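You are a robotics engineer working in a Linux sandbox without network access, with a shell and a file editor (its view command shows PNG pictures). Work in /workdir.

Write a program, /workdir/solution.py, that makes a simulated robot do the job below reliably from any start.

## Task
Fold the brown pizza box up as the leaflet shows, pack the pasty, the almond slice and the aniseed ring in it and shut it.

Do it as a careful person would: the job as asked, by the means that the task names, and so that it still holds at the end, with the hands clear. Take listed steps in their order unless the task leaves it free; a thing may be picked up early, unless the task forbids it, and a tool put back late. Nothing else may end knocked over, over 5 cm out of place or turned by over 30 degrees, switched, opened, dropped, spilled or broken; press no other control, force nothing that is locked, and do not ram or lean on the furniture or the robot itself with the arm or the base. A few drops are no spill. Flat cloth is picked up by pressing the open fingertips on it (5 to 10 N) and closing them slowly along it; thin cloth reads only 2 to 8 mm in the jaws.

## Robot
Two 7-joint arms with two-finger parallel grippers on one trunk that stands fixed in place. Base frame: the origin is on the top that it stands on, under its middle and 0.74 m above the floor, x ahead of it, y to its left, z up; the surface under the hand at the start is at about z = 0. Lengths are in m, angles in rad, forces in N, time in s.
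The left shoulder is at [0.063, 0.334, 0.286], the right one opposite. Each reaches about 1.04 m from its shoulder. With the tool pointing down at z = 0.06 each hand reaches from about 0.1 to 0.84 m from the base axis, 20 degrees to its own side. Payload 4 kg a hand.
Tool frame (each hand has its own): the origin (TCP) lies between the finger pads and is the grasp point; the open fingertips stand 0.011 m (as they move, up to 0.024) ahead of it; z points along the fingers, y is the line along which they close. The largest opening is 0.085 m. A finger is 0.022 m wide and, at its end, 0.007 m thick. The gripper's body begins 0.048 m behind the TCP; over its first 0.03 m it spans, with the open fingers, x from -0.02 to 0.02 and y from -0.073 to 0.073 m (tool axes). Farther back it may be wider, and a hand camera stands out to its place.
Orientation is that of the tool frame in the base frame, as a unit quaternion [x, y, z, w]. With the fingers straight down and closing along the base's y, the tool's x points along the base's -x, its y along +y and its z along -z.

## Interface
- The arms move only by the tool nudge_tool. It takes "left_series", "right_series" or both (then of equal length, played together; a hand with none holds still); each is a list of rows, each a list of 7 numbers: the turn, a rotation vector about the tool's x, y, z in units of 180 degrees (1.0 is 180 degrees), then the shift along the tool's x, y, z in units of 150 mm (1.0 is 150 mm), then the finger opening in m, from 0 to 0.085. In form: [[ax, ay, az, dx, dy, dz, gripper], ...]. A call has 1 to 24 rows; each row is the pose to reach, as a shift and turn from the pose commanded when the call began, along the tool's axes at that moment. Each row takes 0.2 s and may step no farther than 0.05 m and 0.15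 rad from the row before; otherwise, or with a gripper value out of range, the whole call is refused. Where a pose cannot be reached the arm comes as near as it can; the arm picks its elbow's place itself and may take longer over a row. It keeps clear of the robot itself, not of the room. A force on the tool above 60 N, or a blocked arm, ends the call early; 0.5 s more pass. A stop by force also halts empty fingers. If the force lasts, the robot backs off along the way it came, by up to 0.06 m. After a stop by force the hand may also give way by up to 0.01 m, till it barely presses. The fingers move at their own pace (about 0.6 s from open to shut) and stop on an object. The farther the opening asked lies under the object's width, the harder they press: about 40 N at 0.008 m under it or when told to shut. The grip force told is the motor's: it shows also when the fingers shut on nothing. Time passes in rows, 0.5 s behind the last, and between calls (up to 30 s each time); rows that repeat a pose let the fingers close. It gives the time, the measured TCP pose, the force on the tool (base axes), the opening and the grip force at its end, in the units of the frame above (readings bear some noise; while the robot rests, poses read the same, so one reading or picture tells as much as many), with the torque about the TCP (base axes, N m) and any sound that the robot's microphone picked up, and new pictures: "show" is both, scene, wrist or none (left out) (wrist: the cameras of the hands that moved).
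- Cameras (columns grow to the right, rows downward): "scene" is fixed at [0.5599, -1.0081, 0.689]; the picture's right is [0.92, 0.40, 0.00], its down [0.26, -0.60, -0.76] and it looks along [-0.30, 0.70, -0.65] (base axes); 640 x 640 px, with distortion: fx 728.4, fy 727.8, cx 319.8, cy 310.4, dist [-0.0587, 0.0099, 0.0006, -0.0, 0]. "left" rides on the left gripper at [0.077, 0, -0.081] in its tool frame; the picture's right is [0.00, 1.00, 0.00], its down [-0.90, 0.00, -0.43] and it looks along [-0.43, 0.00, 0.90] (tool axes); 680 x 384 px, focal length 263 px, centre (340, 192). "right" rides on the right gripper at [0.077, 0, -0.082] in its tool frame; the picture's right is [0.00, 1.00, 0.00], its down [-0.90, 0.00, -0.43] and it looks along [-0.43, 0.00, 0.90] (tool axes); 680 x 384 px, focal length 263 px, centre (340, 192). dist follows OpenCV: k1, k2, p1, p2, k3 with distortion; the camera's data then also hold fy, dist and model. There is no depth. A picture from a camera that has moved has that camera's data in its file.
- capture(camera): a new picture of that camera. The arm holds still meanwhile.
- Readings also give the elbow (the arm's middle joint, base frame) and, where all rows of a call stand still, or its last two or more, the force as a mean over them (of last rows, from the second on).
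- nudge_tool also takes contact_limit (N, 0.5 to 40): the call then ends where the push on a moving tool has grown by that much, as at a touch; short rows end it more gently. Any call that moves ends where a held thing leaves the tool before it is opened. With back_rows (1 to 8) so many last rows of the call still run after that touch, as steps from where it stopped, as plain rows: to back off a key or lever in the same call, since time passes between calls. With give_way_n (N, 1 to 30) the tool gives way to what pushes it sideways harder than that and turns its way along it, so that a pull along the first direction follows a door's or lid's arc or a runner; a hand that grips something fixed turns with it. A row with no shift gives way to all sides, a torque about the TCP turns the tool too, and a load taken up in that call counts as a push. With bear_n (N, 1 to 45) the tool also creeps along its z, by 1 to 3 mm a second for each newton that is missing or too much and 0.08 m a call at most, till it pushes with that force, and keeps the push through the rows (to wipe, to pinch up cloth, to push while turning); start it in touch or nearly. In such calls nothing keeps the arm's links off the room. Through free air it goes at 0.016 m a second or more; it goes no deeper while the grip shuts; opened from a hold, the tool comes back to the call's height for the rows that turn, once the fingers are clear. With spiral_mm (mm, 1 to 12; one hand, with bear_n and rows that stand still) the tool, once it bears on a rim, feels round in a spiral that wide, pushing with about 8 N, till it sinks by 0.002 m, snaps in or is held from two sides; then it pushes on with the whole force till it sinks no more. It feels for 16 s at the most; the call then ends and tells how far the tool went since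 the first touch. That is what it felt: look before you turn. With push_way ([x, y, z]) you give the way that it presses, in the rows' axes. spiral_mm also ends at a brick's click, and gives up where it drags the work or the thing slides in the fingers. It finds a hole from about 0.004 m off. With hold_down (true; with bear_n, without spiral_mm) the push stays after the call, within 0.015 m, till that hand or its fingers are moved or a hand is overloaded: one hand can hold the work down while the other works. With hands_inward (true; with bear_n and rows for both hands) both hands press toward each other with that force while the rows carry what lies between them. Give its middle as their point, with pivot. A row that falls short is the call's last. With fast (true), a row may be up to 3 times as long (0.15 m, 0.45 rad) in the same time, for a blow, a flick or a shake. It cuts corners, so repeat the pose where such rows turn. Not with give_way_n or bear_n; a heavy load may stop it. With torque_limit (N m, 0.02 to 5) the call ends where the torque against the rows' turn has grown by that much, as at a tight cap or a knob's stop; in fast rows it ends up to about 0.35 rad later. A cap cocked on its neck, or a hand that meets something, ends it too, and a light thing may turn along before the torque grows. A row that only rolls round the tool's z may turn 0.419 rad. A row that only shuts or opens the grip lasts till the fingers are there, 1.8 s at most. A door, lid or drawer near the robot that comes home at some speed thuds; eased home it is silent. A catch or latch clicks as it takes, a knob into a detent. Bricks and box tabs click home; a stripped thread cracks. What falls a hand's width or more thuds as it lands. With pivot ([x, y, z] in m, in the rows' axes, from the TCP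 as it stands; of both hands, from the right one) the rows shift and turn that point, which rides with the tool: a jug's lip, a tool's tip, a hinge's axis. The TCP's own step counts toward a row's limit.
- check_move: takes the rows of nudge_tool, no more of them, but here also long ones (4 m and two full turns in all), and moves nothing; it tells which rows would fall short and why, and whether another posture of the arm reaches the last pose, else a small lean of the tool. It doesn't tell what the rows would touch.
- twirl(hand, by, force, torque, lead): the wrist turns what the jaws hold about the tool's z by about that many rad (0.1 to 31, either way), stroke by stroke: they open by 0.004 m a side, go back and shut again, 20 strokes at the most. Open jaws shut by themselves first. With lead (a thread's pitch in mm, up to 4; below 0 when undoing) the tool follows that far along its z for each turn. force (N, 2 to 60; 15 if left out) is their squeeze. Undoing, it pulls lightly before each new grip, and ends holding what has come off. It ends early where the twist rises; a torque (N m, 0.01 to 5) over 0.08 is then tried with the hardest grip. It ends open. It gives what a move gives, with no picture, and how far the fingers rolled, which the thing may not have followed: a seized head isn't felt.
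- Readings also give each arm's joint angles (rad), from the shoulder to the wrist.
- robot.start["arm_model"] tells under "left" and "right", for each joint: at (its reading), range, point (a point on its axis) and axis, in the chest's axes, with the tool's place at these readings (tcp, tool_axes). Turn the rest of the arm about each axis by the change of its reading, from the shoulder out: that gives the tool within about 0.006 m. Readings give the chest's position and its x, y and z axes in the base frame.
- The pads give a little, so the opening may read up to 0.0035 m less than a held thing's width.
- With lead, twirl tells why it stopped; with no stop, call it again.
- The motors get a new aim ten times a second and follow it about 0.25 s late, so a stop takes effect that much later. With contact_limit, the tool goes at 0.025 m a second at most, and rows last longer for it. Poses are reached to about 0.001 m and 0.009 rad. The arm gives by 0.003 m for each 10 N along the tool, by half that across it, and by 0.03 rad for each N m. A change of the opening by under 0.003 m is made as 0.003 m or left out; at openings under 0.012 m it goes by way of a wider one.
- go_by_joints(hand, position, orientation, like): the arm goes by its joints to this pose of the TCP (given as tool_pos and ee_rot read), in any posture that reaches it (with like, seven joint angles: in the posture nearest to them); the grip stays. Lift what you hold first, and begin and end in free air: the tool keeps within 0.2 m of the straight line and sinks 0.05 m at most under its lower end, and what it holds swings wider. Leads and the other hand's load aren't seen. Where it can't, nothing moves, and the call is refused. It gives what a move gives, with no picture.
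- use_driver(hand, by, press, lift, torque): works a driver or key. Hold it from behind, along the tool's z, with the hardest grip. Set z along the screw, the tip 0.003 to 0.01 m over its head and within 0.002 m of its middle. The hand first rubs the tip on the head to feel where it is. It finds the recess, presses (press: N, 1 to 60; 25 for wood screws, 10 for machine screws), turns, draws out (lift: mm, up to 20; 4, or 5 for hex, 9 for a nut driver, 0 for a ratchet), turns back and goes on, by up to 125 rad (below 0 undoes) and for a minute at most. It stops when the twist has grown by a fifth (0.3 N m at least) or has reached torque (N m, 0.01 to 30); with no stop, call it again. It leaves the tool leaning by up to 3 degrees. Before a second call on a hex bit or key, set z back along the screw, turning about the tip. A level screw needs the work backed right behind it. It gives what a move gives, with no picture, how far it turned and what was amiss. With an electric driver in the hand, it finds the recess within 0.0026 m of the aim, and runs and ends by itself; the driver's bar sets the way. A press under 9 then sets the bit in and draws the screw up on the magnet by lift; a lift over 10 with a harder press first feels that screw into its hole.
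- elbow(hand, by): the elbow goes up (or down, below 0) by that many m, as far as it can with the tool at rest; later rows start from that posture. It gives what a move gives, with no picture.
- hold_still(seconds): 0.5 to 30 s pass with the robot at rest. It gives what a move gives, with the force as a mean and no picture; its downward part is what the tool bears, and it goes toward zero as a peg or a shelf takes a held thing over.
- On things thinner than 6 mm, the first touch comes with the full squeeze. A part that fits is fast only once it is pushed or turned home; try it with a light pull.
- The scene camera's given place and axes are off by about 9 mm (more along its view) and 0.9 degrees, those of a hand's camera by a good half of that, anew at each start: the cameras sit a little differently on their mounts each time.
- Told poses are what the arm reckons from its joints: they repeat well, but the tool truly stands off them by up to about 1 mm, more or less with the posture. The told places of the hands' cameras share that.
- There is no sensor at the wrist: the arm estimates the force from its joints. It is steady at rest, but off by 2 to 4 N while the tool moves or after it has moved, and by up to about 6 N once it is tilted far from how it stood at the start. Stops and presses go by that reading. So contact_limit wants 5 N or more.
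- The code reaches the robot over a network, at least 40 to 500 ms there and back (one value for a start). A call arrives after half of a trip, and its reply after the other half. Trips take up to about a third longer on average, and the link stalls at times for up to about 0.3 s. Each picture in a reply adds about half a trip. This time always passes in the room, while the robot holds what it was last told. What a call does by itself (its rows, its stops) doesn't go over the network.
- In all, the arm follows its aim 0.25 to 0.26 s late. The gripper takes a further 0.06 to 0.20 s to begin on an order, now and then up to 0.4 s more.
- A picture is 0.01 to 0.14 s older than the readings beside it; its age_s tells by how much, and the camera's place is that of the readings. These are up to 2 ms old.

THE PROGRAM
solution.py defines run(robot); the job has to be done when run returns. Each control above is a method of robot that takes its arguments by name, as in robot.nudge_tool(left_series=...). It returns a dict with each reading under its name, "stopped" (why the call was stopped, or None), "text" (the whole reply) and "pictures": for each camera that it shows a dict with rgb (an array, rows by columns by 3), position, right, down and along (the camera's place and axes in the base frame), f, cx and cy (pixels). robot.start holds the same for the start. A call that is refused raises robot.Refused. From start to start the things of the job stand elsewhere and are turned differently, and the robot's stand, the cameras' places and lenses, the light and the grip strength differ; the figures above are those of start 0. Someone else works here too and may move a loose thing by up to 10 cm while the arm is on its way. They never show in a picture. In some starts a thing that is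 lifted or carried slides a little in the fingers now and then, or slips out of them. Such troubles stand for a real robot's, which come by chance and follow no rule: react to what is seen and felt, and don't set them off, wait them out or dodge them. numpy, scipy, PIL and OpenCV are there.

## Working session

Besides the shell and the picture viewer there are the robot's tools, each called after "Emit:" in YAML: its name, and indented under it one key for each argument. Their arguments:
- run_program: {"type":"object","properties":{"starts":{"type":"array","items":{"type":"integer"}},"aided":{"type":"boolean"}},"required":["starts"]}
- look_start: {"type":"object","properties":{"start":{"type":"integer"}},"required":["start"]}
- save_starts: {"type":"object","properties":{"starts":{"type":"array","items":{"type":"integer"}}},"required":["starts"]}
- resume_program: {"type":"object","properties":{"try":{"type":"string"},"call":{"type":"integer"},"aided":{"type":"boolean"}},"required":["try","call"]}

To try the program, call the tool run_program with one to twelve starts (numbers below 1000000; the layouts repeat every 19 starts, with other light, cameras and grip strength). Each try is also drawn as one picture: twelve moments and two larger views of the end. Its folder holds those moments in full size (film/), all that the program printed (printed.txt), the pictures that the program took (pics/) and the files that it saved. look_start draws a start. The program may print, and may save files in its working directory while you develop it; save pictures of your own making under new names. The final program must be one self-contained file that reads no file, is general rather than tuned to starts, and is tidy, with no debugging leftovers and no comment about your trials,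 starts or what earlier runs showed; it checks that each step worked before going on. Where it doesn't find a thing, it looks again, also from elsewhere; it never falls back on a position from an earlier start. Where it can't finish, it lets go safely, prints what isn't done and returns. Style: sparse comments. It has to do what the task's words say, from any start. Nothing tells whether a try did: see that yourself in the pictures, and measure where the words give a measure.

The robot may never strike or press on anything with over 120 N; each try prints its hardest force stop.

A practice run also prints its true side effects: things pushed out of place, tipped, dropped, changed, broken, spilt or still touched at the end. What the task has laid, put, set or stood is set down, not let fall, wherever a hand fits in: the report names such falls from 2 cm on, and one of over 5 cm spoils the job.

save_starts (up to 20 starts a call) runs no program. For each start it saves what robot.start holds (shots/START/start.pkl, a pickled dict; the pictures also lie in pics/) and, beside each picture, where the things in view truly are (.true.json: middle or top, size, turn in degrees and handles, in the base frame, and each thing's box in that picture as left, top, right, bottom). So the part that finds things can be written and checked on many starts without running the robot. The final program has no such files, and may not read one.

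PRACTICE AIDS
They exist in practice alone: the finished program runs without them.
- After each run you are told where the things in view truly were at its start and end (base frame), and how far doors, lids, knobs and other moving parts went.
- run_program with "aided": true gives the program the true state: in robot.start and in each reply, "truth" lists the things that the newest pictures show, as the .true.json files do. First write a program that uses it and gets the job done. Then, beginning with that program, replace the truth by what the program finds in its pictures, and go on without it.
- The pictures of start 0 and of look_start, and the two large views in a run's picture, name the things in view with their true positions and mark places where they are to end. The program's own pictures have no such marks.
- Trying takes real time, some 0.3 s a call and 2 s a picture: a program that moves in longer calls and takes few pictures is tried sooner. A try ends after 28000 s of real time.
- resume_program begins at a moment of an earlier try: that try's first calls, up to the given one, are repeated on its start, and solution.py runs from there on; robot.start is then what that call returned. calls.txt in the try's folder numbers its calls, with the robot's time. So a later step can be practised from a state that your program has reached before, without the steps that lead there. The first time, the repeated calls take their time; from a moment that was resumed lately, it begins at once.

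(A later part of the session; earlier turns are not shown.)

Emit:
run_program:
  starts: [10,17,22,29,36,30,35,28,24,25,31,32]
  aided: true

```text
start 10: the program ran to its end; ended at 1238 s after 528 calls; force stops 0; side effects: none; picture: runs/057_start10/film.png
truly, at the start (base frame, m): brown pizza box middle [0.169, 0.058, 0.002], turned -14.0 degrees; pasty middle [0.374, -0.266, 0.023], turned 99.0 degrees; brown pizza box inside top [0.169, 0.06, 0.003], turned -14.0 degrees; almond slice middle [0.292, -0.278, 0.023], turned 99.0 degrees; aniseed ring middle [0.208, -0.291, 0.022], turned 99.0 degrees; brown pizza box leaflet middle [0.454, 0.055, 0.133], turned -103.0 degrees; brown pizza box right side middle [0.271, 0.032, 0.002], turned to 0.0 degrees (shut 90.0, open 0.0); brown pizza box right back ear middle [0.298, 0.139, 0.002], turned to 0.0 degrees (shut 90.0, open 0.0); brown pizza box right front ear middle [0.243, -0.076, 0.002], turned to 0.0 degrees (shut 90.0, open 0.0)
truly, at the end (base frame, m): brown pizza box inside top [0.183, 0.061, 0.003], turned 177.0 degrees; brown pizza box leaflet middle [0.454, 0.055, 0.133], turned -103.0 degrees; brown pizza box wall top middle [0.187, 0.151, 0.039], turned to 92.6 degrees (shut 90.0, open 0.0); brown pizza box left lid wing middle [0.265, 0.057, 0.022], turned to 87.0 degrees (shut 90.0, open 0.0); brown pizza box left side middle [0.269, 0.059, 0.021], turned to 89.6 degrees (shut 90.0, open 0.0); brown pizza box lid middle [0.183, 0.058, 0.037], turned to 91.1 degrees (shut 90.0, open 0.0); brown pizza box inner wall middle [0.187, 0.148, 0.021], turned to 86.3 degrees (shut 90.0, open 0.0); brown pizza box front wall middle [0.187, 0.155, 0.021], turned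 to 89.2 degrees (shut 90.0, open 0.0); brown pizza box lid flap middle [0.187, 0.143, 0.02], turned to 93.2 degrees (shut 90.0, open 0.0); brown pizza box back wall middle [0.178, -0.028, 0.021], turned to 90.6 degrees (shut 90.0, open 0.0); brown pizza box right side middle [0.096, 0.067, 0.021], turned to 89.3 degrees (shut 90.0, open 0.0); baking board middle [0.292, -0.278, 0.006], turned 99.0 degrees
truly, parts that move: brown pizza box right side turns from 90 (shut) to 0 (open) degrees: 0 at the start, 0 to 157.6 on the way, 89.3 at the end; brown pizza box right back ear turns from 90 (shut) to 0 (open) degrees: 0 at the start, -68.9 to 142 on the way, 89 at the end; brown pizza box right front ear turns from 90 (shut) to 0 (open) degrees: 0 at the start, -69 to 145.4 on the way, 89.5 at the end; brown pizza box right lid wing turns from 90 (shut) to 0 (open) degrees: 0 at the start, 0 to 104.6 on the way, 86.9 at the end; brown pizza box back wall turns from 90 (shut) to 0 (open) degrees: -0 at the start, -0 to 90.8 on the way, 90.6 at the end; brown pizza box lid turns from 90 (shut) to 0 (open) degrees: 0 at the start, -0.3 to 91.1 on the way, 91.1 at the end; brown pizza box left back ear turns from 90 (shut) to 0 (open) degrees: 0 at the start, -68.5 to 145.4 on the way, 90 at the end; brown pizza box lid flap turns from 90 (shut) to 0 (open) degrees: 0 at the start, -0.4 to 165.9 on the way, 93.2 at the end

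start 17: the program ran to its end; ended at 1280 s after 558 calls; force stops 0; side effects: none; picture: runs/057_start17/film.png
truly, at the start (base frame, m): brown pizza box middle [0.06, -0.16, 0.002], turned -5.0 degrees; pasty middle [0.356, -0.493, 0.023], turned 82.0 degrees; brown pizza box inside top [0.06, -0.158, 0.003], turned -5.0 degrees; almond slice middle [0.273, -0.482, 0.023], turned 82.0 degrees; aniseed ring middle [0.189, -0.471, 0.022], turned 82.0 degrees; brown pizza box leaflet middle [0.412, -0.047, 0.133], turned -89.0 degrees; baking board middle [0.273, -0.482, 0.006], turned 82.0 degrees; brown pizza box right back ear middle [0.174, -0.059, 0.002], turned to 0.0 degrees (shut 90.0, open 0.0)
truly, at the end (base frame, m): brown pizza box middle [0.179, -0.063, 0.002], turned -6.0 degrees; brown pizza box inside top [0.179, -0.061, 0.003], turned -6.0 degrees; brown pizza box leaflet middle [0.412, -0.047, 0.133], turned -89.0 degrees; brown pizza box right back ear middle [0.252, 0.019, 0.021], turned to 89.8 degrees (shut 90.0, open 0.0); baking board middle [0.273, -0.482, 0.006], turned 82.0 degrees; brown pizza box back wall middle [0.188, 0.028, 0.021], turned to 90.5 degrees (shut 90.0, open 0.0); brown pizza box right lid wing middle [0.261, -0.069, 0.022], turned to 87.0 degrees (shut 90.0, open 0.0); brown pizza box lid middle [0.179, -0.058, 0.036], turned to 91.7 degrees (shut 90.0, open 0.0); brown pizza box right side middle [0.265, -0.071, 0.021], turned to 89.4 degrees (shut 90.0, open 0.0); brown pizza box left lid wing middle [0.097, -0.052, 0.022], turned to 87.0 degrees (shut 90.0, open 0.0); brown pizza box left side middle [0.093, -0.054, 0.021], turned to 89.6 degrees (shut 90.0, open 0.0); brown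 pizza box wall top middle [0.17, -0.151, 0.04], turned to 89.7 degrees (shut 90.0, open 0.0)
truly, parts that move: brown pizza box right back ear turns from 90 (shut) to 0 (open) degrees: 0 at the start, -69.5 to 146.1 on the way, 89.8 at the end; brown pizza box right lid wing turns from 90 (shut) to 0 (open) degrees: 0 at the start, 0 to 105.3 on the way, 87 at the end; brown pizza box lid flap turns from 90 (shut) to 0 (open) degrees: 0 at the start, -0.9 to 165.9 on the way, 92.1 at the end; brown pizza box lid turns from 90 (shut) to 0 (open) degrees: 0 at the start, -0.4 to 91.7 on the way, 91.7 at the end; brown pizza box back wall turns from 90 (shut) to 0 (open) degrees: -0 at the start, -0.3 to 90.8 on the way, 90.5 at the end; brown pizza box left back ear turns from 90 (shut) to 0 (open) degrees: 0 at the start, -68.2 to 147.4 on the way, 88.7 at the end; brown pizza box left lid wing turns from 90 (shut) to 0 (open) degrees: 0 at the start, 0 to 104.9 on the way, 87 at the end; brown pizza box left side turns from 90 (shut) to 0 (open) degrees: 0 at the start, 0 to 157.4 on the way, 89.6 at the end

start 22: the program ran to its end; ended at 1176 s after 499 calls; force stops 0; side effects: none; picture: runs/057_start22/film.png
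truly, at the start (base frame, m): brown pizza box middle [0.291, -0.461, 0.002], turned 33.0 degrees; pasty middle [0.532, -0.587, 0.023], turned -30.0 degrees; brown pizza box inside top [0.29, -0.46, 0.003], turned 33.0 degrees; almond slice middle [0.573, -0.514, 0.023], turned -30.0 degrees; aniseed ring middle [0.615, -0.44, 0.022], turned -30.0 degrees; brown pizza box leaflet middle [0.451, -0.109, 0.133], turned -34.0 degrees; brown pizza box right front ear middle [0.44, -0.498, 0.002], turned to 0.0 degrees (shut 90.0, open 0.0); brown pizza box right side middle [0.38, -0.404, 0.002], turned to 0.0 degrees (shut 90.0, open 0.0); brown pizza box front wall middle [0.351, -0.555, 0.002], turned to -0.0 degrees (shut 90.0, open 0.0); brown pizza box wall top middle [0.363, -0.573, 0.002], turned to 0.0 degrees (shut 90.0, open 0.0); brown pizza box inner wall middle [0.375, -0.592, 0.002], turned to 0.0 degrees (shut 90.0, open 0.0); baking board middle [0.573, -0.514, 0.006], turned -30.0 degrees; brown pizza box right back ear middle [0.32, -0.312, 0.002], turned to 0.0 degrees (shut 90.0, open 0.0); brown pizza box left front ear middle [0.263, -0.612, 0.002], turned to 0.0 degrees (shut 90.0, open 0.0); brown pizza box back wall middle [0.231, -0.368, 0.002], turned to -0.0 degrees (shut 90.0, open 0.0); brown pizza box left side middle [0.202, -0.519, 0.002], turned to 0.0 degrees (shut 90.0, open 0.0)
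truly, at the end (base frame, m): brown pizza box inside top [0.351, -0.373, 0.003], turned -62.0 degrees; brown pizza box lid middle [0.354, -0.372, 0.037], turned to 91.0 degrees (shut 90.0, open 0.0); brown pizza box wall top middle [0.272, -0.416, 0.04], turned to 90.4 degrees (shut 90.0, open 0.0); brown pizza box right lid wing middle [0.391, -0.446, 0.023], turned to 86.9 degrees (shut 90.0, open 0.0); brown pizza box right side middle [0.391, -0.45, 0.021], turned to 89.5 degrees (shut 90.0, open 0.0); brown pizza box inner wall middle [0.275, -0.414, 0.021], turned to 88.5 degrees (shut 90.0, open 0.0); brown pizza box front wall middle [0.269, -0.417, 0.021], turned to 89.2 degrees (shut 90.0, open 0.0); brown pizza box back wall middle [0.43, -0.33, 0.021], turned to 90.6 degrees (shut 90.0, open 0.0); brown pizza box left side middle [0.309, -0.298, 0.021], turned to 89.6 degrees (shut 90.0, open 0.0); brown pizza box leaflet middle [0.451, -0.109, 0.133], turned -34.0 degrees; baking board middle [0.573, -0.514, 0.006], turned -30.0 degrees
truly, parts that move: brown pizza box right front ear turns from 90 (shut) to 0 (open) degrees: 0 at the start, -72.5 to 149.3 on the way, 89.5 at the end; brown pizza box right side turns from 90 (shut) to 0 (open) degrees: 0 at the start, 0 to 158.7 on the way, 89.5 at the end; brown pizza box front wall turns from 90 (shut) to 0 (open) degrees: -0 at the start, -0 to 90.8 on the way, 89.2 at the end; brown pizza box wall top turns from 90 (shut) to 0 (open) degrees: 0 at the start, 0 to 96.8 on the way, 90.4 at the end; brown pizza box inner wall turns from 90 (shut) to 0 (open) degrees: 0 at the start, 0 to 108.9 on the way, 88.5 at the end; brown pizza box right back ear turns from 90 (shut) to 0 (open) degrees: 0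 at the start, -72.5 to 147 on the way, 89.1 at the end; brown pizza box left front ear turns from 90 (shut) to 0 (open) degrees: 0 at the start, -68.5 to 143.7 on the way, 89.5 at the end; brown pizza box back wall turns from 90 (shut) to 0 (open) degrees: -0 at the start, -0 to 90.8 on the way, 90.6 at the end

start 29: the program ran to its end; ended at 1287 s after 529 calls; force stops 0; side effects: none; picture: runs/057_start29/film.png
truly, at the start (base frame, m): brown pizza box middle [0.169, 0.058, 0.002], turned -14.0 degrees; pasty middle [0.374, -0.266, 0.023], turned 99.0 degrees; brown pizza box inside top [0.169, 0.06, 0.003], turned -14.0 degrees; almond slice middle [0.292, -0.278, 0.023], turned 99.0 degrees; brown pizza box leaflet middle [0.454, 0.055, 0.133], turned -103.0 degrees; brown pizza box right side middle [0.271, 0.032, 0.002], turned to 0.0 degrees (shut 90.0, open 0.0); baking board middle [0.292, -0.278, 0.006], turned 99.0 degrees; brown pizza box right back ear middle [0.298, 0.139, 0.002], turned to 0.0 degrees (shut 90.0, open 0.0); brown pizza box right front ear middle [0.243, -0.076, 0.002], turned to 0.0 degrees (shut 90.0, open 0.0); brown pizza box right lid wing middle [0.317, 0.246, 0.002], turned to 0.0 degrees (shut 90.0, open 0.0)
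truly, at the end (base frame, m): brown pizza box inside top [0.198, -0.089, 0.003], turned -2.0 degrees; brown pizza box leaflet middle [0.454, 0.055, 0.133], turned -103.0 degrees; brown pizza box back wall middle [0.201, 0.001, 0.021], turned to 90.6 degrees (shut 90.0, open 0.0); baking board middle [0.292, -0.279, 0.006], turned 99.0 degrees; brown pizza box right lid wing middle [0.281, -0.091, 0.023], turned to 86.9 degrees (shut 90.0, open 0.0); brown pizza box right side middle [0.285, -0.093, 0.021], turned to 89.0 degrees (shut 90.0, open 0.0); brown pizza box lid middle [0.198, -0.086, 0.037], turned to 91.0 degrees (shut 90.0, open 0.0)
truly, parts that move: brown pizza box right side turns from 90 (shut) to 0 (open) degrees: 0 at the start, 0 to 157.5 on the way, 89 at the end; brown pizza box right back ear turns from 90 (shut) to 0 (open) degrees: 0 at the start, -68.6 to 140.8 on the way, 89 at the end; brown pizza box right front ear turns from 90 (shut) to 0 (open) degrees: 0 at the start, -68.6 to 147.4 on the way, 89.5 at the end; brown pizza box right lid wing turns from 90 (shut) to 0 (open) degrees: 0 at the start, 0 to 105.8 on the way, 86.9 at the end; brown pizza box back wall turns from 90 (shut) to 0 (open) degrees: -0 at the start, -0.2 to 90.8 on the way, 90.6 at the end; brown pizza box lid turns from 90 (shut) to 0 (open) degrees: 0 at the start, -0.3 to 91 on the way, 91 at the end; brown pizza box lid flap turns from 90 (shut) to 0 (open) degrees: 0 at the start, 0 to 167.8 on the way, 92.6 at the end; brown pizza box left back ear turns from 90 (shut) to 0 (open) degrees: 0 at the start, -70.4 to 145.4 on the way, 89 at the end

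start 36: the program ran to its end; ended at 1261 s after 519 calls; force stops 0; side effects: none; picture: runs/057_start36/film.png
truly, at the start (base frame, m): brown pizza box middle [0.06, -0.16, 0.002], turned -5.0 degrees; pasty middle [0.356, -0.493, 0.023], turned 82.0 degrees; brown pizza box inside top [0.06, -0.158, 0.003], turned -5.0 degrees; almond slice middle [0.274, -0.482, 0.023], turned 82.0 degrees; aniseed ring middle [0.189, -0.471, 0.022], turned 82.0 degrees; brown pizza box leaflet middle [0.412, -0.047, 0.133], turned -89.0 degrees; brown pizza box right back ear middle [0.174, -0.059, 0.002], turned to 0.0 degrees (shut 90.0, open 0.0); baking board middle [0.274, -0.482, 0.006], turned 82.0 degrees; brown pizza box right lid wing middle [0.175, 0.05, 0.002], turned to 0.0 degrees (shut 90.0, open 0.0); brown pizza box right side middle [0.165, -0.169, 0.002], turned to 0.0 degrees (shut 90.0, open 0.0); brown pizza box back wall middle [0.069, -0.049, 0.002], turned to -0.0 degrees (shut 90.0, open 0.0); brown pizza box lid middle [0.078, 0.056, 0.002], turned to 0.0 degrees (shut 90.0, open 0.0); brown pizza box lid flap middle [0.087, 0.157, 0.002], turned to 0.0 degrees (shut 90.0, open 0.0)
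truly, at the end (base frame, m): brown pizza box middle [0.178, -0.123, 0.002], turned -10.0 degrees; brown pizza box inside top [0.178, -0.122, 0.003], turned -10.0 degrees; brown pizza box leaflet middle [0.412, -0.047, 0.133], turned -89.0 degrees; baking board middle [0.274, -0.482, 0.006], turned 82.0 degrees; brown pizza box right back ear middle [0.258, -0.048, 0.021], turned to 89.9 degrees (shut 90.0, open 0.0); brown pizza box back wall middle [0.195, -0.033, 0.021], turned to 90.6 degrees (shut 90.0, open 0.0); brown pizza box lid middle [0.179, -0.119, 0.036], turned to 91.6 degrees (shut 90.0, open 0.0); brown pizza box right lid wing middle [0.26, -0.136, 0.022], turned to 87.0 degrees (shut 90.0, open 0.0); brown pizza box right side middle [0.263, -0.139, 0.021], turned to 89.5 degrees (shut 90.0, open 0.0); brown pizza box left lid wing middle [0.097, -0.106, 0.022], turned to 87.0 degrees (shut 90.0, open 0.0); brown pizza box left side middle [0.093, -0.107, 0.021], turned to 89.7 degrees (shut 90.0, open 0.0)
truly, parts that move: brown pizza box right back ear turns from 90 (shut) to 0 (open) degrees: 0 at the start, -71.7 to 142.8 on the way, 89.9 at the end; brown pizza box right lid wing turns from 90 (shut) to 0 (open) degrees: 0 at the start, 0 to 101.6 on the way, 87 at the end; brown pizza box right side turns from 90 (shut) to 0 (open) degrees: 0 at the start, 0 to 158.4 on the way, 89.5 at the end; brown pizza box back wall turns from 90 (shut) to 0 (open) degrees: -0 at the start, -0.2 to 90.7 on the way, 90.6 at the end; brown pizza box lid turns from 90 (shut) to 0 (open) degrees: 0 at the start, -0.3 to 91.6 on the way, 91.6 at the end; brown pizza box lid flap turns from 90 (shut) to 0 (open) degrees: 0 at the start, -0.2 to 167.5 on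 the way, 91.7 at the end; brown pizza box left back ear turns from 90 (shut) to 0 (open) degrees: 0 at the start, -69.9 to 147.9 on the way, 89.9 at the end; brown pizza box left side turns from 90 (shut) to 0 (open) degrees: 0 at the start, 0 to 157.8 on the way, 89.7 at the end

start 30: the program ran to its end; ended at 809 s after 391 calls; force stops 0; side effects: none; picture: runs/057_start30/film.png
truly, at the start (base frame, m): brown pizza box middle [0.263, -0.429, 0.002], turned 18.0 degrees; pasty middle [0.459, -0.672, 0.023], turned -24.0 degrees; brown pizza box inside top [0.263, -0.427, 0.003], turned 18.0 degrees; almond slice middle [0.492, -0.596, 0.023], turned -24.0 degrees; aniseed ring middle [0.526, -0.518, 0.022], turned -24.0 degrees; baking board middle [0.492, -0.596, 0.006], turned -24.0 degrees; brown pizza box right front ear middle [0.397, -0.503, 0.002], turned to 0.0 degrees (shut 90.0, open 0.0); brown pizza box inner wall middle [0.31, -0.576, 0.002], turned to 0.0 degrees (shut 90.0, open 0.0); brown pizza box wall top middle [0.303, -0.556, 0.002], turned to 0.0 degrees (shut 90.0, open 0.0); brown pizza box front wall middle [0.297, -0.534, 0.002], turned to -0.0 degrees (shut 90.0, open 0.0); brown pizza box right lid wing middle [0.289, -0.191, 0.002], turned to 0.0 degrees (shut 90.0, open 0.0); brown pizza box right side middle [0.364, -0.397, 0.002], turned to 0.0 degrees (shut 90.0, open 0.0); brown pizza box leaflet middle [0.573, -0.255, 0.133], turned -39.0 degrees; brown pizza box left front ear middle [0.196, -0.567, 0.002], turned to 0.0 degrees (shut 90.0, open 0.0); brown pizza box lid flap middle [0.168, -0.126, 0.002], turned to 0.0 degrees (shut 90.0, open 0.0); brown pizza box right back ear middle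 [0.331, -0.292, 0.002], turned to 0.0 degrees (shut 90.0, open 0.0)
truly, at the end (base frame, m): brown pizza box middle [0.306, -0.309, 0.002], turned 36.0 degrees; pasty middle [0.459, -0.672, 0.023], turned -24.0 degrees; brown pizza box inside top [0.305, -0.307, 0.003], turned 36.0 degrees; almond slice middle [0.492, -0.596, 0.023], turned -24.0 degrees; aniseed ring middle [0.526, -0.518, 0.022], turned -24.0 degrees; brown pizza box inner wall middle [0.363, -0.388, 0.045], turned to 68.0 degrees (shut 90.0, open 0.0); brown pizza box wall top middle [0.373, -0.402, 0.035], turned to 39.7 degrees (shut 90.0, open 0.0); brown pizza box left front ear middle [0.307, -0.419, 0.021], turned to 86.2 degrees (shut 90.0, open 0.0); brown pizza box front wall middle [0.366, -0.393, 0.017], turned to 52.0 degrees (shut 90.0, open 0.0); brown pizza box right lid wing middle [0.257, -0.075, 0.002], turned to 0.8 degrees (shut 90.0, open 0.0); brown pizza box left side middle [0.236, -0.359, 0.021], turned to 89.3 degrees (shut 90.0, open 0.0); brown pizza box right front ear middle [0.41, -0.345, 0.021], turned to 86.2 degrees (shut 90.0, open 0.0); baking board middle [0.492, -0.596, 0.006], turned -24.0 degrees; brown pizza box lid flap middle [0.121, -0.051, 0.002], turned to 0.0 degrees (shut 90.0, open 0.0); brown pizza box lid middle [0.18, -0.133, 0.002], turned to -0.4 degrees (shut 90.0, open 0.0); brown pizza box right side middle [0.377, -0.258, 0.021], turned to 89.2 degrees (shut 90.0, open 0.0)
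truly, parts that move: brown pizza box right front ear turns from 90 (shut) to 0 (open) degrees: 0 at the start, -68 to 143.2 on the way, 86.2 at the end; brown pizza box inner wall turns from 90 (shut) to 0 (open) degrees: 0 at the start, 0 to 118.7 on the way, 68 at the end; brown pizza box wall top turns from 90 (shut) to 0 (open) degrees: 0 at the start, 0 to 76.3 on the way, 39.7 at the end; brown pizza box front wall turns from 90 (shut) to 0 (open) degrees: -0 at the start, -0 to 90.7 on the way, 52 at the end; brown pizza box right lid wing turns from 90 (shut) to 0 (open) degrees: 0 at the start, 0 to 0.8 on the way, 0.8 at the end; brown pizza box right side turns from 90 (shut) to 0 (open) degrees: 0 at the start, 0 to 157.4 on the way, 89.2 at the end; brown pizza box left front ear turns from 90 (shut) to 0 (open) degrees: 0 at the start, -68.4 to 145.6 on the way, 86.2 at the end; brown pizza box lid flap turns from 90 (shut) to 0 (open) degrees: 0 at the start, 0 to 0 on the way, 0 at the end
Stopped: could not roll in the front wall. Not done: fold the box, pack the pastries, shut the box.

start 35: the program ran to its end; ended at 1256 s after 593 calls; force stops 0; side effects: none; picture: runs/057_start35/film.png
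truly, at the start (base frame, m): brown pizza box middle [0.189, -0.168, 0.002], turned 20.0 degrees; pasty middle [0.276, -0.525, 0.023], turned -41.0 degrees; brown pizza box inside top [0.188, -0.166, 0.003], turned 20.0 degrees; almond slice middle [0.331, -0.462, 0.023], turned -41.0 degrees; aniseed ring middle [0.387, -0.398, 0.022], turned -41.0 degrees; brown pizza box leaflet middle [0.442, -0.05, 0.133], turned -55.0 degrees; brown pizza box right side middle [0.288, -0.132, 0.002], turned to 0.0 degrees (shut 90.0, open 0.0); brown pizza box right back ear middle [0.25, -0.029, 0.002], turned to 0.0 degrees (shut 90.0, open 0.0); baking board middle [0.331, -0.462, 0.006], turned -41.0 degrees; brown pizza box right front ear middle [0.326, -0.237, 0.002], turned to 0.0 degrees (shut 90.0, open 0.0); brown pizza box right lid wing middle [0.205, 0.071, 0.002], turned to 0.0 degrees (shut 90.0, open 0.0); brown pizza box back wall middle [0.151, -0.064, 0.002], turned to -0.0 degrees (shut 90.0, open 0.0); brown pizza box front wall middle [0.226, -0.272, 0.002], turned to -0.0 degrees (shut 90.0, open 0.0); brown pizza box inner wall middle [0.241, -0.314, 0.002], turned to 0.0 degrees (shut 90.0, open 0.0); brown pizza box lid middle [0.115, 0.036, 0.002], turned to 0.0 degrees (shut 90.0, open 0.0); brown pizza box wall top middle [0.234, -0.293, 0.002], turned to 0.0 degrees (shut 90.0, open 0.0)
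truly, at the end (base frame, m): brown pizza box middle [0.254, -0.253, 0.002], turned -53.0 degrees; brown pizza box inside top [0.255, -0.252, 0.003], turned -53.0 degrees; brown pizza box leaflet middle [0.442, -0.05, 0.133], turned -55.0 degrees; baking board middle [0.331, -0.462, 0.006], turned -41.0 degrees; brown pizza box right side middle [0.306, -0.323, 0.021], turned to 89.5 degrees (shut 90.0, open 0.0); brown pizza box right lid wing middle [0.306, -0.318, 0.022], turned to 87.0 degrees (shut 90.0, open 0.0); brown pizza box right front ear middle [0.221, -0.357, 0.021], turned to 89.5 degrees (shut 90.0, open 0.0); brown pizza box wall top middle [0.183, -0.306, 0.04], turned to 85.8 degrees (shut 90.0, open 0.0); brown pizza box right back ear middle [0.364, -0.252, 0.021], turned to 90.0 degrees (shut 90.0, open 0.0); brown pizza box lid middle [0.258, -0.251, 0.036], turned to 91.6 degrees (shut 90.0, open 0.0); brown pizza box inner wall middle [0.186, -0.304, 0.021], turned to 93.1 degrees (shut 90.0, open 0.0); brown pizza box front wall middle [0.181, -0.308, 0.021], turned to 89.2 degrees (shut 90.0, open 0.0); brown pizza box lid flap middle [0.19, -0.301, 0.018], turned to 94.2 degrees (shut 90.0, open 0.0); brown pizza box back wall middle [0.327, -0.199, 0.021], turned to 90.6 degrees (shut 90.0, open 0.0); brown pizza box left lid wing middle [0.206, -0.186, 0.022], turned to 87.0 degrees (shut 90.0, open 0.0); brown pizza box left side middle [0.202, -0.184, 0.021], turned to 89.6 degrees (shut 90.0, open 0.0)
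truly, parts that move: brown pizza box right side turns from 90 (shut) to 0 (open) degrees: 0 at the start, 0 to 158.7 on the way, 89.5 at the end; brown pizza box right back ear turns from 90 (shut) to 0 (open) degrees: 0 at the start, -72.4 to 147.6 on the way, 90 at the end; brown pizza box right front ear turns from 90 (shut) to 0 (open) degrees: 0 at the start, -72.5 to 144.9 on the way, 89.5 at the end; brown pizza box right lid wing turns from 90 (shut) to 0 (open) degrees: 0 at the start, 0 to 98.2 on the way, 87 at the end; brown pizza box back wall turns from 90 (shut) to 0 (open) degrees: -0 at the start, -0.2 to 90.8 on the way, 90.6 at the end; brown pizza box front wall turns from 90 (shut) to 0 (open) degrees: -0 at the start, -0 to 90.7 on the way, 89.2 at the end; brown pizza box inner wall turns from 90 (shut) to 0 (open) degrees: 0 at the start, 0 to 108.8 on the way, 93.1 at the end; brown pizza box lid turns from 90 (shut) to 0 (open) degrees: 0 at the start, -0.4 to 91.6 on the way, 91.6 at the end

start 28: the program ran to its end; ended at 1232 s after 529 calls; force stops 0; side effects: none; picture: runs/057_start28/film.png
truly, at the start (base frame, m): brown pizza box middle [0.176, -0.214, 0.002], turned 34.0 degrees; pasty middle [0.452, -0.436, 0.023], turned 148.0 degrees; brown pizza box inside top [0.175, -0.213, 0.003], turned 34.0 degrees; almond slice middle [0.408, -0.507, 0.023], turned 148.0 degrees; aniseed ring middle [0.362, -0.579, 0.022], turned 148.0 degrees; brown pizza box leaflet middle [0.482, -0.092, 0.133], turned -45.0 degrees; baking board middle [0.408, -0.507, 0.006], turned 148.0 degrees; brown pizza box inner wall middle [0.262, -0.343, 0.002], turned to 0.0 degrees (shut 90.0, open 0.0); brown pizza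 box wall top middle [0.25, -0.325, 0.002], turned to 0.0 degrees (shut 90.0, open 0.0); brown pizza box front wall middle [0.237, -0.306, 0.002], turned to -0.0 degrees (shut 90.0, open 0.0); brown pizza box right front ear middle [0.325, -0.248, 0.002], turned to 0.0 degrees (shut 90.0, open 0.0); brown pizza box right side middle [0.263, -0.155, 0.002], turned to 0.0 degrees (shut 90.0, open 0.0)
truly, at the end (base frame, m): brown pizza box inside top [0.34, -0.276, 0.003], turned 94.0 degrees; baking board middle [0.408, -0.507, 0.006], turned 148.0 degrees; brown pizza box left lid wing middle [0.345, -0.358, 0.023], turned to 86.9 degrees (shut 90.0, open 0.0); brown pizza box left side middle [0.348, -0.362, 0.021], turned to 89.1 degrees (shut 90.0, open 0.0); brown pizza box leaflet middle [0.482, -0.092, 0.133], turned -45.0 degrees; brown pizza box lid middle [0.337, -0.276, 0.037], turned to 90.9 degrees (shut 90.0, open 0.0); brown pizza box wall top middle [0.43, -0.269, 0.04], turned to 88.9 degrees (shut 90.0, open 0.0); brown pizza box back wall middle [0.25, -0.282, 0.021], turned to 90.5 degrees (shut 90.0, open 0.0); brown pizza box inner wall middle [0.426, -0.269, 0.021], turned to 90.0 degrees (shut 90.0, open 0.0); brown pizza box front wall middle [0.433, -0.269, 0.021], turned to 89.2 degrees (shut 90.0, open 0.0)
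truly, parts that move: brown pizza box inner wall turns from 90 (shut) to 0 (open) degrees: 0 at the start, 0 to 109.8 on the way, 90 at the end; brown pizza box wall top turns from 90 (shut) to 0 (open) degrees: 0 at the start, 0 to 94.9 on the way, 88.9 at the end; brown pizza box front wall turns from 90 (shut) to 0 (open) degrees: -0 at the start, -0 to 90 on the way, 89.2 at the end; brown pizza box right front ear turns from 90 (shut) to 0 (open) degrees: 0 at the start, -72.3 to 145.9 on the way, 89.5 at the end; brown pizza box right side turns from 90 (shut) to 0 (open) degrees: 0 at the start, 0 to 158.6 on the way, 89 at the end; brown pizza box right lid wing turns from 90 (shut) to 0 (open) degrees: 0 at the start, 0 to 98.7 on the way, 86.8 at the end; brown pizza box right back ear turns from 90 (shut) to 0 (open) degrees: 0 at the start, -72.3 to 143.6 on the way, 89.8 at the end; brown pizza box left front ear turns from 90 (shut) to 0 (open) degrees: 0 at the start, -72.6 to 146.2 on the way, 89.5 at the end

start 24: the program ran to its end; ended at 990 s after 452 calls; force stops 0; side effects: none; picture: runs/057_start24/film.png
truly, at the start (base frame, m): brown pizza box middle [0.317, -0.361, 0.002], turned 72.0 degrees; pasty middle [0.585, -0.481, 0.023], turned 150.0 degrees; brown pizza box inside top [0.316, -0.361, 0.003], turned 72.0 degrees; almond slice middle [0.543, -0.553, 0.023], turned 150.0 degrees; aniseed ring middle [0.501, -0.627, 0.022], turned 150.0 degrees; brown pizza box leaflet middle [0.501, -0.12, 0.133], turned -32.0 degrees; baking board middle [0.543, -0.553, 0.006], turned 150.0 degrees; brown pizza box left front ear middle [0.391, -0.496, 0.002], turned to 0.0 degrees (shut 90.0, open 0.0);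 brown pizza box inner wall middle [0.465, -0.409, 0.002], turned to 0.0 degrees (shut 90.0, open 0.0); brown pizza box wall top middle [0.444, -0.402, 0.002], turned to 0.0 degrees (shut 90.0, open 0.0); brown pizza box front wall middle [0.423, -0.395, 0.002], turned to -0.0 degrees (shut 90.0, open 0.0); brown pizza box left side middle [0.285, -0.462, 0.002], turned to 0.0 degrees (shut 90.0, open 0.0); brown pizza box right side middle [0.35, -0.261, 0.002], turned to 0.0 degrees (shut 90.0, open 0.0); brown pizza box right back ear middle [0.245, -0.227, 0.002], turned to 0.0 degrees (shut 90.0, open 0.0); brown pizza box right front ear middle [0.456, -0.295, 0.002], turned to 0.0 degrees (shut 90.0, open 0.0); brown pizza box left back ear middle [0.18, -0.428, 0.002], turned to 0.0 degrees (shut 90.0, open 0.0)
truly, at the end (base frame, m): brown pizza box inside top [0.351, -0.303, 0.003], turned 59.0 degrees; brown pizza box left lid wing middle [0.307, -0.374, 0.023], turned to 87.0 degrees (shut 90.0, open 0.0); brown pizza box left side middle [0.307, -0.378, 0.021], turned to 89.7 degrees (shut 90.0, open 0.0); brown pizza box wall top middle [0.428, -0.35, 0.04], turned to 89.0 degrees (shut 90.0, open 0.0); brown pizza box lid middle [0.348, -0.301, 0.037], turned to 90.9 degrees (shut 90.0, open 0.0); brown pizza box front wall middle [0.431, -0.351, 0.021], turned to 89.2 degrees (shut 90.0, open 0.0); brown pizza box lid flap middle [0.421, -0.345, 0.02], turned to 94.9 degrees (shut 90.0, open 0.0); brown pizza box leaflet middle [0.501, -0.12, 0.133], turned -32.0 degrees; baking board middle [0.543, -0.553, 0.006], turned 150.0 degrees; brown pizza box back wall middle [0.274, -0.257, 0.021], turned to 90.6 degrees (shut 90.0, open 0.0)
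truly, parts that move: brown pizza box left front ear turns from 90 (shut) to 0 (open) degrees: 0 at the start, -67.2 to 144.2 on the way, 89.5 at the end; brown pizza box inner wall turns from 90 (shut) to 0 (open) degrees: 0 at the start, 0 to 109.1 on the way, 89.9 at the end; brown pizza box wall top turns from 90 (shut) to 0 (open) degrees: 0 at the start, 0 to 92.8 on the way, 89 at the end; brown pizza box front wall turns from 90 (shut) to 0 (open) degrees: -0 at the start, -0 to 90.7 on the way, 89.2 at the end; brown pizza box left side turns from 90 (shut) to 0 (open) degrees: 0 at the start, 0 to 157 on the way, 89.7 at the end; brown pizza box right side turns from 90 (shut) to 0 (open) degrees: 0 at the start, 0 to 158.4 on the way, 89.7 at the end; brown pizza box right back ear turns from 90 (shut) to 0 (open) degrees: 0 at the start, -71.8 to 146 on the way, 89.1 at the end; brown pizza box right front ear turns from 90 (shut) to 0 (open) degrees: 0 at the start, -71.8 to 144.7 on the way, 89.5 at the end

start 25: the program ran to its end; ended at 1066 s after 454 calls; force stops 0; side effects: none; picture: runs/057_start25/film.png
truly, at the start (base frame, m): brown pizza box middle [0.305, -0.368, 0.002], turned 72.0 degrees; pasty middle [0.598, -0.534, 0.023], turned 118.0 degrees; almond slice middle [0.524, -0.573, 0.023], turned 118.0 degrees; aniseed ring middle [0.449, -0.613, 0.022], turned 118.0 degrees; brown pizza box leaflet middle [0.475, -0.11, 0.133], turned -34.0 degrees; baking board middle [0.524, -0.573, 0.006], turned 118.0 degrees; brown pizza box left front ear middle [0.378, -0.503, 0.002], turned to 0.0 degrees (shut 90.0, open 0.0); brown pizza box inner wall middle [0.452, -0.416, 0.002], turned to 0.0 degrees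 (shut 90.0, open 0.0); brown pizza box wall top middle [0.431, -0.409, 0.002], turned to 0.0 degrees (shut 90.0, open 0.0); brown pizza box front wall middle [0.41, -0.402, 0.002], turned to -0.0 degrees (shut 90.0, open 0.0); brown pizza box left side middle [0.272, -0.469, 0.002], turned to 0.0 degrees (shut 90.0, open 0.0); brown pizza box right front ear middle [0.444, -0.303, 0.002], turned to 0.0 degrees (shut 90.0, open 0.0); brown pizza box left back ear middle [0.168, -0.434, 0.002], turned to 0.0 degrees (shut 90.0, open 0.0); brown pizza box right side middle [0.338, -0.268, 0.002], turned to 0.0 degrees (shut 90.0, open 0.0)
truly, at the end (base frame, m): brown pizza box inside top [0.368, -0.386, 0.003], turned -66.0 degrees; brown pizza box wall top middle [0.285, -0.422, 0.04], turned to 90.2 degrees (shut 90.0, open 0.0); brown pizza box lid middle [0.371, -0.384, 0.037], turned to 90.9 degrees (shut 90.0, open 0.0); brown pizza box right lid wing middle [0.402, -0.461, 0.023], turned to 86.9 degrees (shut 90.0, open 0.0); brown pizza box right side middle [0.401, -0.466, 0.021], turned to 89.3 degrees (shut 90.0, open 0.0); brown pizza box inner wall middle [0.289, -0.42, 0.021], turned to 88.8 degrees (shut 90.0, open 0.0); brown pizza box front wall middle [0.282, -0.423, 0.021], turned to 89.2 degrees (shut 90.0, open 0.0); brown pizza box back wall middle [0.45, -0.35, 0.021], turned to 90.6 degrees (shut 90.0, open 0.0); brown pizza box left side middle [0.332, -0.307, 0.021], turned to 89.4 degrees (shut 90.0, open 0.0); brown pizza box leaflet middle [0.475, -0.11, 0.133], turned -34.0 degrees; baking board middle [0.524, -0.573, 0.006], turned 118.0 degrees
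truly, parts that move: brown pizza box left front ear turns from 90 (shut) to 0 (open) degrees: 0 at the start, -69.8 to 143.8 on the way, 89.5 at the end; brown pizza box inner wall turns from 90 (shut) to 0 (open) degrees: 0 at the start, 0 to 108.7 on the way, 88.8 at the end; brown pizza box wall top turns from 90 (shut) to 0 (open) degrees: 0 at the start, 0 to 92.4 on the way, 90.2 at the end; brown pizza box front wall turns from 90 (shut) to 0 (open) degrees: -0 at the start, -0 to 90.7 on the way, 89.2 at the end; brown pizza box left side turns from 90 (shut) to 0 (open) degrees: 0 at the start, 0 to 157.8 on the way, 89.4 at the end; brown pizza box right front ear turns from 90 (shut) to 0 (open) degrees: 0 at the start, -71.4 to 145.4 on the way, 89.5 at the end; brown pizza box left back ear turns from 90 (shut) to 0 (open) degrees: 0 at the start, -69.8 to 147.4 on the way, 88.9 at the end; brown pizza box right side turns from 90 (shut) to 0 (open) degrees: 0 at the start, 0 to 158.3 on the way, 89.3 at the end

start 31: the program ran to its end; ended at 879 s after 431 calls; force stops 0; side effects: none; picture: runs/057_start31/film.png
truly, at the start (base frame, m): brown pizza box middle [0.313, -0.437, 0.002], turned 66.0 degrees; pasty middle [0.52, -0.545, 0.023], turned 160.0 degrees; brown pizza box inside top [0.311, -0.437, 0.003], turned 66.0 degrees; almond slice middle [0.492, -0.623, 0.023], turned 160.0 degrees; aniseed ring middle [0.463, -0.703, 0.022], turned 160.0 degrees; baking board middle [0.492, -0.623, 0.006], turned 160.0 degrees; brown pizza box inner wall middle [0.455, -0.5, 0.002], turned to 0.0 degrees (shut 90.0, open 0.0); brown pizza box wall top middle [0.435, -0.491, 0.002], turned to 0.0 degrees (shut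 90.0, open 0.0); brown pizza box left front ear middle [0.373, -0.579, 0.002], turned to 0.0 degrees (shut 90.0, open 0.0); brown pizza box front wall middle [0.414, -0.482, 0.002], turned to -0.0 degrees (shut 90.0, open 0.0); brown pizza box right front ear middle [0.457, -0.386, 0.002], turned to 0.0 degrees (shut 90.0, open 0.0); brown pizza box leaflet middle [0.591, -0.23, 0.133], turned -54.0 degrees; brown pizza box left side middle [0.27, -0.534, 0.002], turned to 0.0 degrees (shut 90.0, open 0.0); brown pizza box right side middle [0.355, -0.341, 0.002], turned to 0.0 degrees (shut 90.0, open 0.0); brown pizza box left back ear middle [0.17, -0.49, 0.002], turned to 0.0 degrees (shut 90.0, open 0.0); brown pizza box back wall middle [0.211, -0.393, 0.002], turned to -0.0 degrees (shut 90.0, open 0.0)
truly, at the end (base frame, m): brown pizza box inside top [0.372, -0.331, 0.003], turned 84.0 degrees; brown pizza box left lid wing middle [0.363, -0.413, 0.023], turned to 87.0 degrees (shut 90.0, open 0.0); brown pizza box left side middle [0.365, -0.417, 0.021], turned to 89.5 degrees (shut 90.0, open 0.0); brown pizza box lid middle [0.369, -0.33, 0.037], turned to 91.0 degrees (shut 90.0, open 0.0); brown pizza box wall top middle [0.462, -0.34, 0.04], turned to 90.1 degrees (shut 90.0, open 0.0); brown pizza box back wall middle [0.283, -0.322, 0.021], turned to 90.6 degrees (shut 90.0, open 0.0); brown pizza box lid flap middle [0.453, -0.339, 0.02], turned to 94.6 degrees (shut 90.0, open 0.0); brown pizza box inner wall middle [0.458, -0.339, 0.021], turned to 88.9 degrees (shut 90.0, open 0.0); brown pizza box front wall middle [0.465, -0.34, 0.021], turned to 89.2 degrees (shut 90.0, open 0.0); baking board middle [0.492, -0.623, 0.006], turned 160.0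 degrees; brown pizza box right side middle [0.382, -0.245, 0.021], turned to 89.6 degrees (shut 90.0, open 0.0)
truly, parts that move: brown pizza box inner wall turns from 90 (shut) to 0 (open) degrees: 0 at the start, 0 to 108.7 on the way, 88.9 at the end; brown pizza box wall top turns from 90 (shut) to 0 (open) degrees: 0 at the start, 0 to 92.3 on the way, 90.1 at the end; brown pizza box left front ear turns from 90 (shut) to 0 (open) degrees: 0 at the start, -67.5 to 144.8 on the way, 89.5 at the end; brown pizza box front wall turns from 90 (shut) to 0 (open) degrees: -0 at the start, -0 to 90.7 on the way, 89.2 at the end; brown pizza box right front ear turns from 90 (shut) to 0 (open) degrees: 0 at the start, -70.9 to 146.2 on the way, 89.5 at the end; brown pizza box left side turns from 90 (shut) to 0 (open) degrees: 0 at the start, 0 to 157.2 on the way, 89.5 at the end; brown pizza box right side turns from 90 (shut) to 0 (open) degrees: 0 at the start, 0 to 158.2 on the way, 89.6 at the end; brown pizza box left back ear turns from 90 (shut) to 0 (open) degrees: 0 at the start, -67.5 to 147.9 on the way, 85.7 at the end

start 32: the program ran to its end; ended at 1015 s after 470 calls; force stops 0; side effects: none; picture: runs/057_start32/film.png
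truly, at the start (base frame, m): brown pizza box middle [0.275, -0.416, 0.002], turned 19.0 degrees; pasty middle [0.527, -0.6, 0.023], turned -44.0 degrees; brown pizza box inside top [0.274, -0.414, 0.003], turned 19.0 degrees; almond slice middle [0.585, -0.54, 0.023], turned -44.0 degrees; aniseed ring middle [0.643, -0.478, 0.022], turned -44.0 degrees; brown pizza box right front ear middle [0.411, -0.488, 0.002], turned to 0.0 degrees (shut 90.0, open 0.0); baking board middle [0.585, -0.54, 0.006], turned -44.0 degrees; brown pizza box leaflet middle [0.442, -0.115, 0.133], turned -51.0 degrees; brown pizza box right side middle [0.375, -0.382, 0.002], turned to 0.0 degrees (shut 90.0, open 0.0); brown pizza box inner wall middle [0.325, -0.563, 0.002], turned to 0.0 degrees (shut 90.0, open 0.0); brown pizza box wall top middle [0.318, -0.542, 0.002], turned to 0.0 degrees (shut 90.0, open 0.0); brown pizza box front wall middle [0.311, -0.521, 0.002], turned to -0.0 degrees (shut 90.0, open 0.0); brown pizza box right back ear middle [0.339, -0.278, 0.002], turned to 0.0 degrees (shut 90.0, open 0.0); brown pizza box left front ear middle [0.211, -0.556, 0.002], turned to 0.0 degrees (shut 90.0, open 0.0); brown pizza box right lid wing middle [0.295, -0.178, 0.002], turned to 0.0 degrees (shut 90.0, open 0.0); brown pizza box left side middle [0.175, -0.45, 0.002], turned to 0.0 degrees (shut 90.0, open 0.0)
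truly, at the end (base frame, m): brown pizza box inside top [0.363, -0.349, 0.003], turned 49.0 degrees; brown pizza box wall top middle [0.431, -0.408, 0.04], turned to 88.1 degrees (shut 90.0, open 0.0); brown pizza box lid middle [0.361, -0.347, 0.037], turned to 90.9 degrees (shut 90.0, open 0.0); brown pizza box left lid wing middle [0.308, -0.411, 0.023], turned to 86.9 degrees (shut 90.0, open 0.0); brown pizza box left side middle [0.308, -0.416, 0.021], turned to 89.0 degrees (shut 90.0, open 0.0); brown pizza box lid flap middle [0.425, -0.403, 0.02], turned to 93.8 degrees (shut 90.0, open 0.0); brown pizza box front wall middle [0.434, -0.41, 0.021], turned to 89.2 degrees (shut 90.0, open 0.0); brown pizza box leaflet middle [0.442, -0.115, 0.133], turned -51.0 degrees; brown pizza box back wall middle [0.296, -0.29, 0.021], turned to 90.6 degrees (shut 90.0, open 0.0); brown pizza box right side middle [0.421, -0.285, 0.021], turned to 89.5 degrees (shut 90.0, open 0.0); baking board middle [0.585, -0.54, 0.006], turned -44.0 degrees
truly, parts that move: brown pizza box right front ear turns from 90 (shut) to 0 (open) degrees: 0 at the start, -70.6 to 145.5 on the way, 89.5 at the end; brown pizza box right side turns from 90 (shut) to 0 (open) degrees: 0 at the start, 0 to 158.1 on the way, 89.5 at the end; brown pizza box inner wall turns from 90 (shut) to 0 (open) degrees: 0 at the start, 0 to 108.3 on the way, 90.9 at the end; brown pizza box wall top turns from 90 (shut) to 0 (open) degrees: 0 at the start, 0 to 91.2 on the way, 88.1 at the end; brown pizza box front wall turns from 90 (shut) to 0 (open) degrees: -0 at the start, -0 to 90.7 on the way, 89.2 at the end; brown pizza box right back ear turns from 90 (shut) to 0 (open) degrees: 0 at the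 start, -70.5 to 145 on the way, 88.9 at the end; brown pizza box left front ear turns from 90 (shut) to 0 (open) degrees: 0 at the start, -67.2 to 144.5 on the way, 89.5 at the end; brown pizza box right lid wing turns from 90 (shut) to 0 (open) degrees: 0 at the start, 0 to 103.9 on the way, 86.9 at the end
```

```bash
cd /workdir; N=40 W=170 sh dev/tr.sh runs/057_start30; cat dev/tr.sh
```

```text
== runs/057_start30
# unusual lines of a trace with the line before
for d in "$@"; do echo "== $d"; grep -B1 "EXC\|False\|REFUSED\|stopped\|reach\|Trace\|Error" /workdir/runs/$d/trace.txt | grep -v "^--\|EXC in attempt Failed('could not\|EXC in confirm" | cut -c1-${W:-190} | head -${N:-14}; donegrep: /workdir/runs/runs/057_start30/trace.txt: No such file or directory
```

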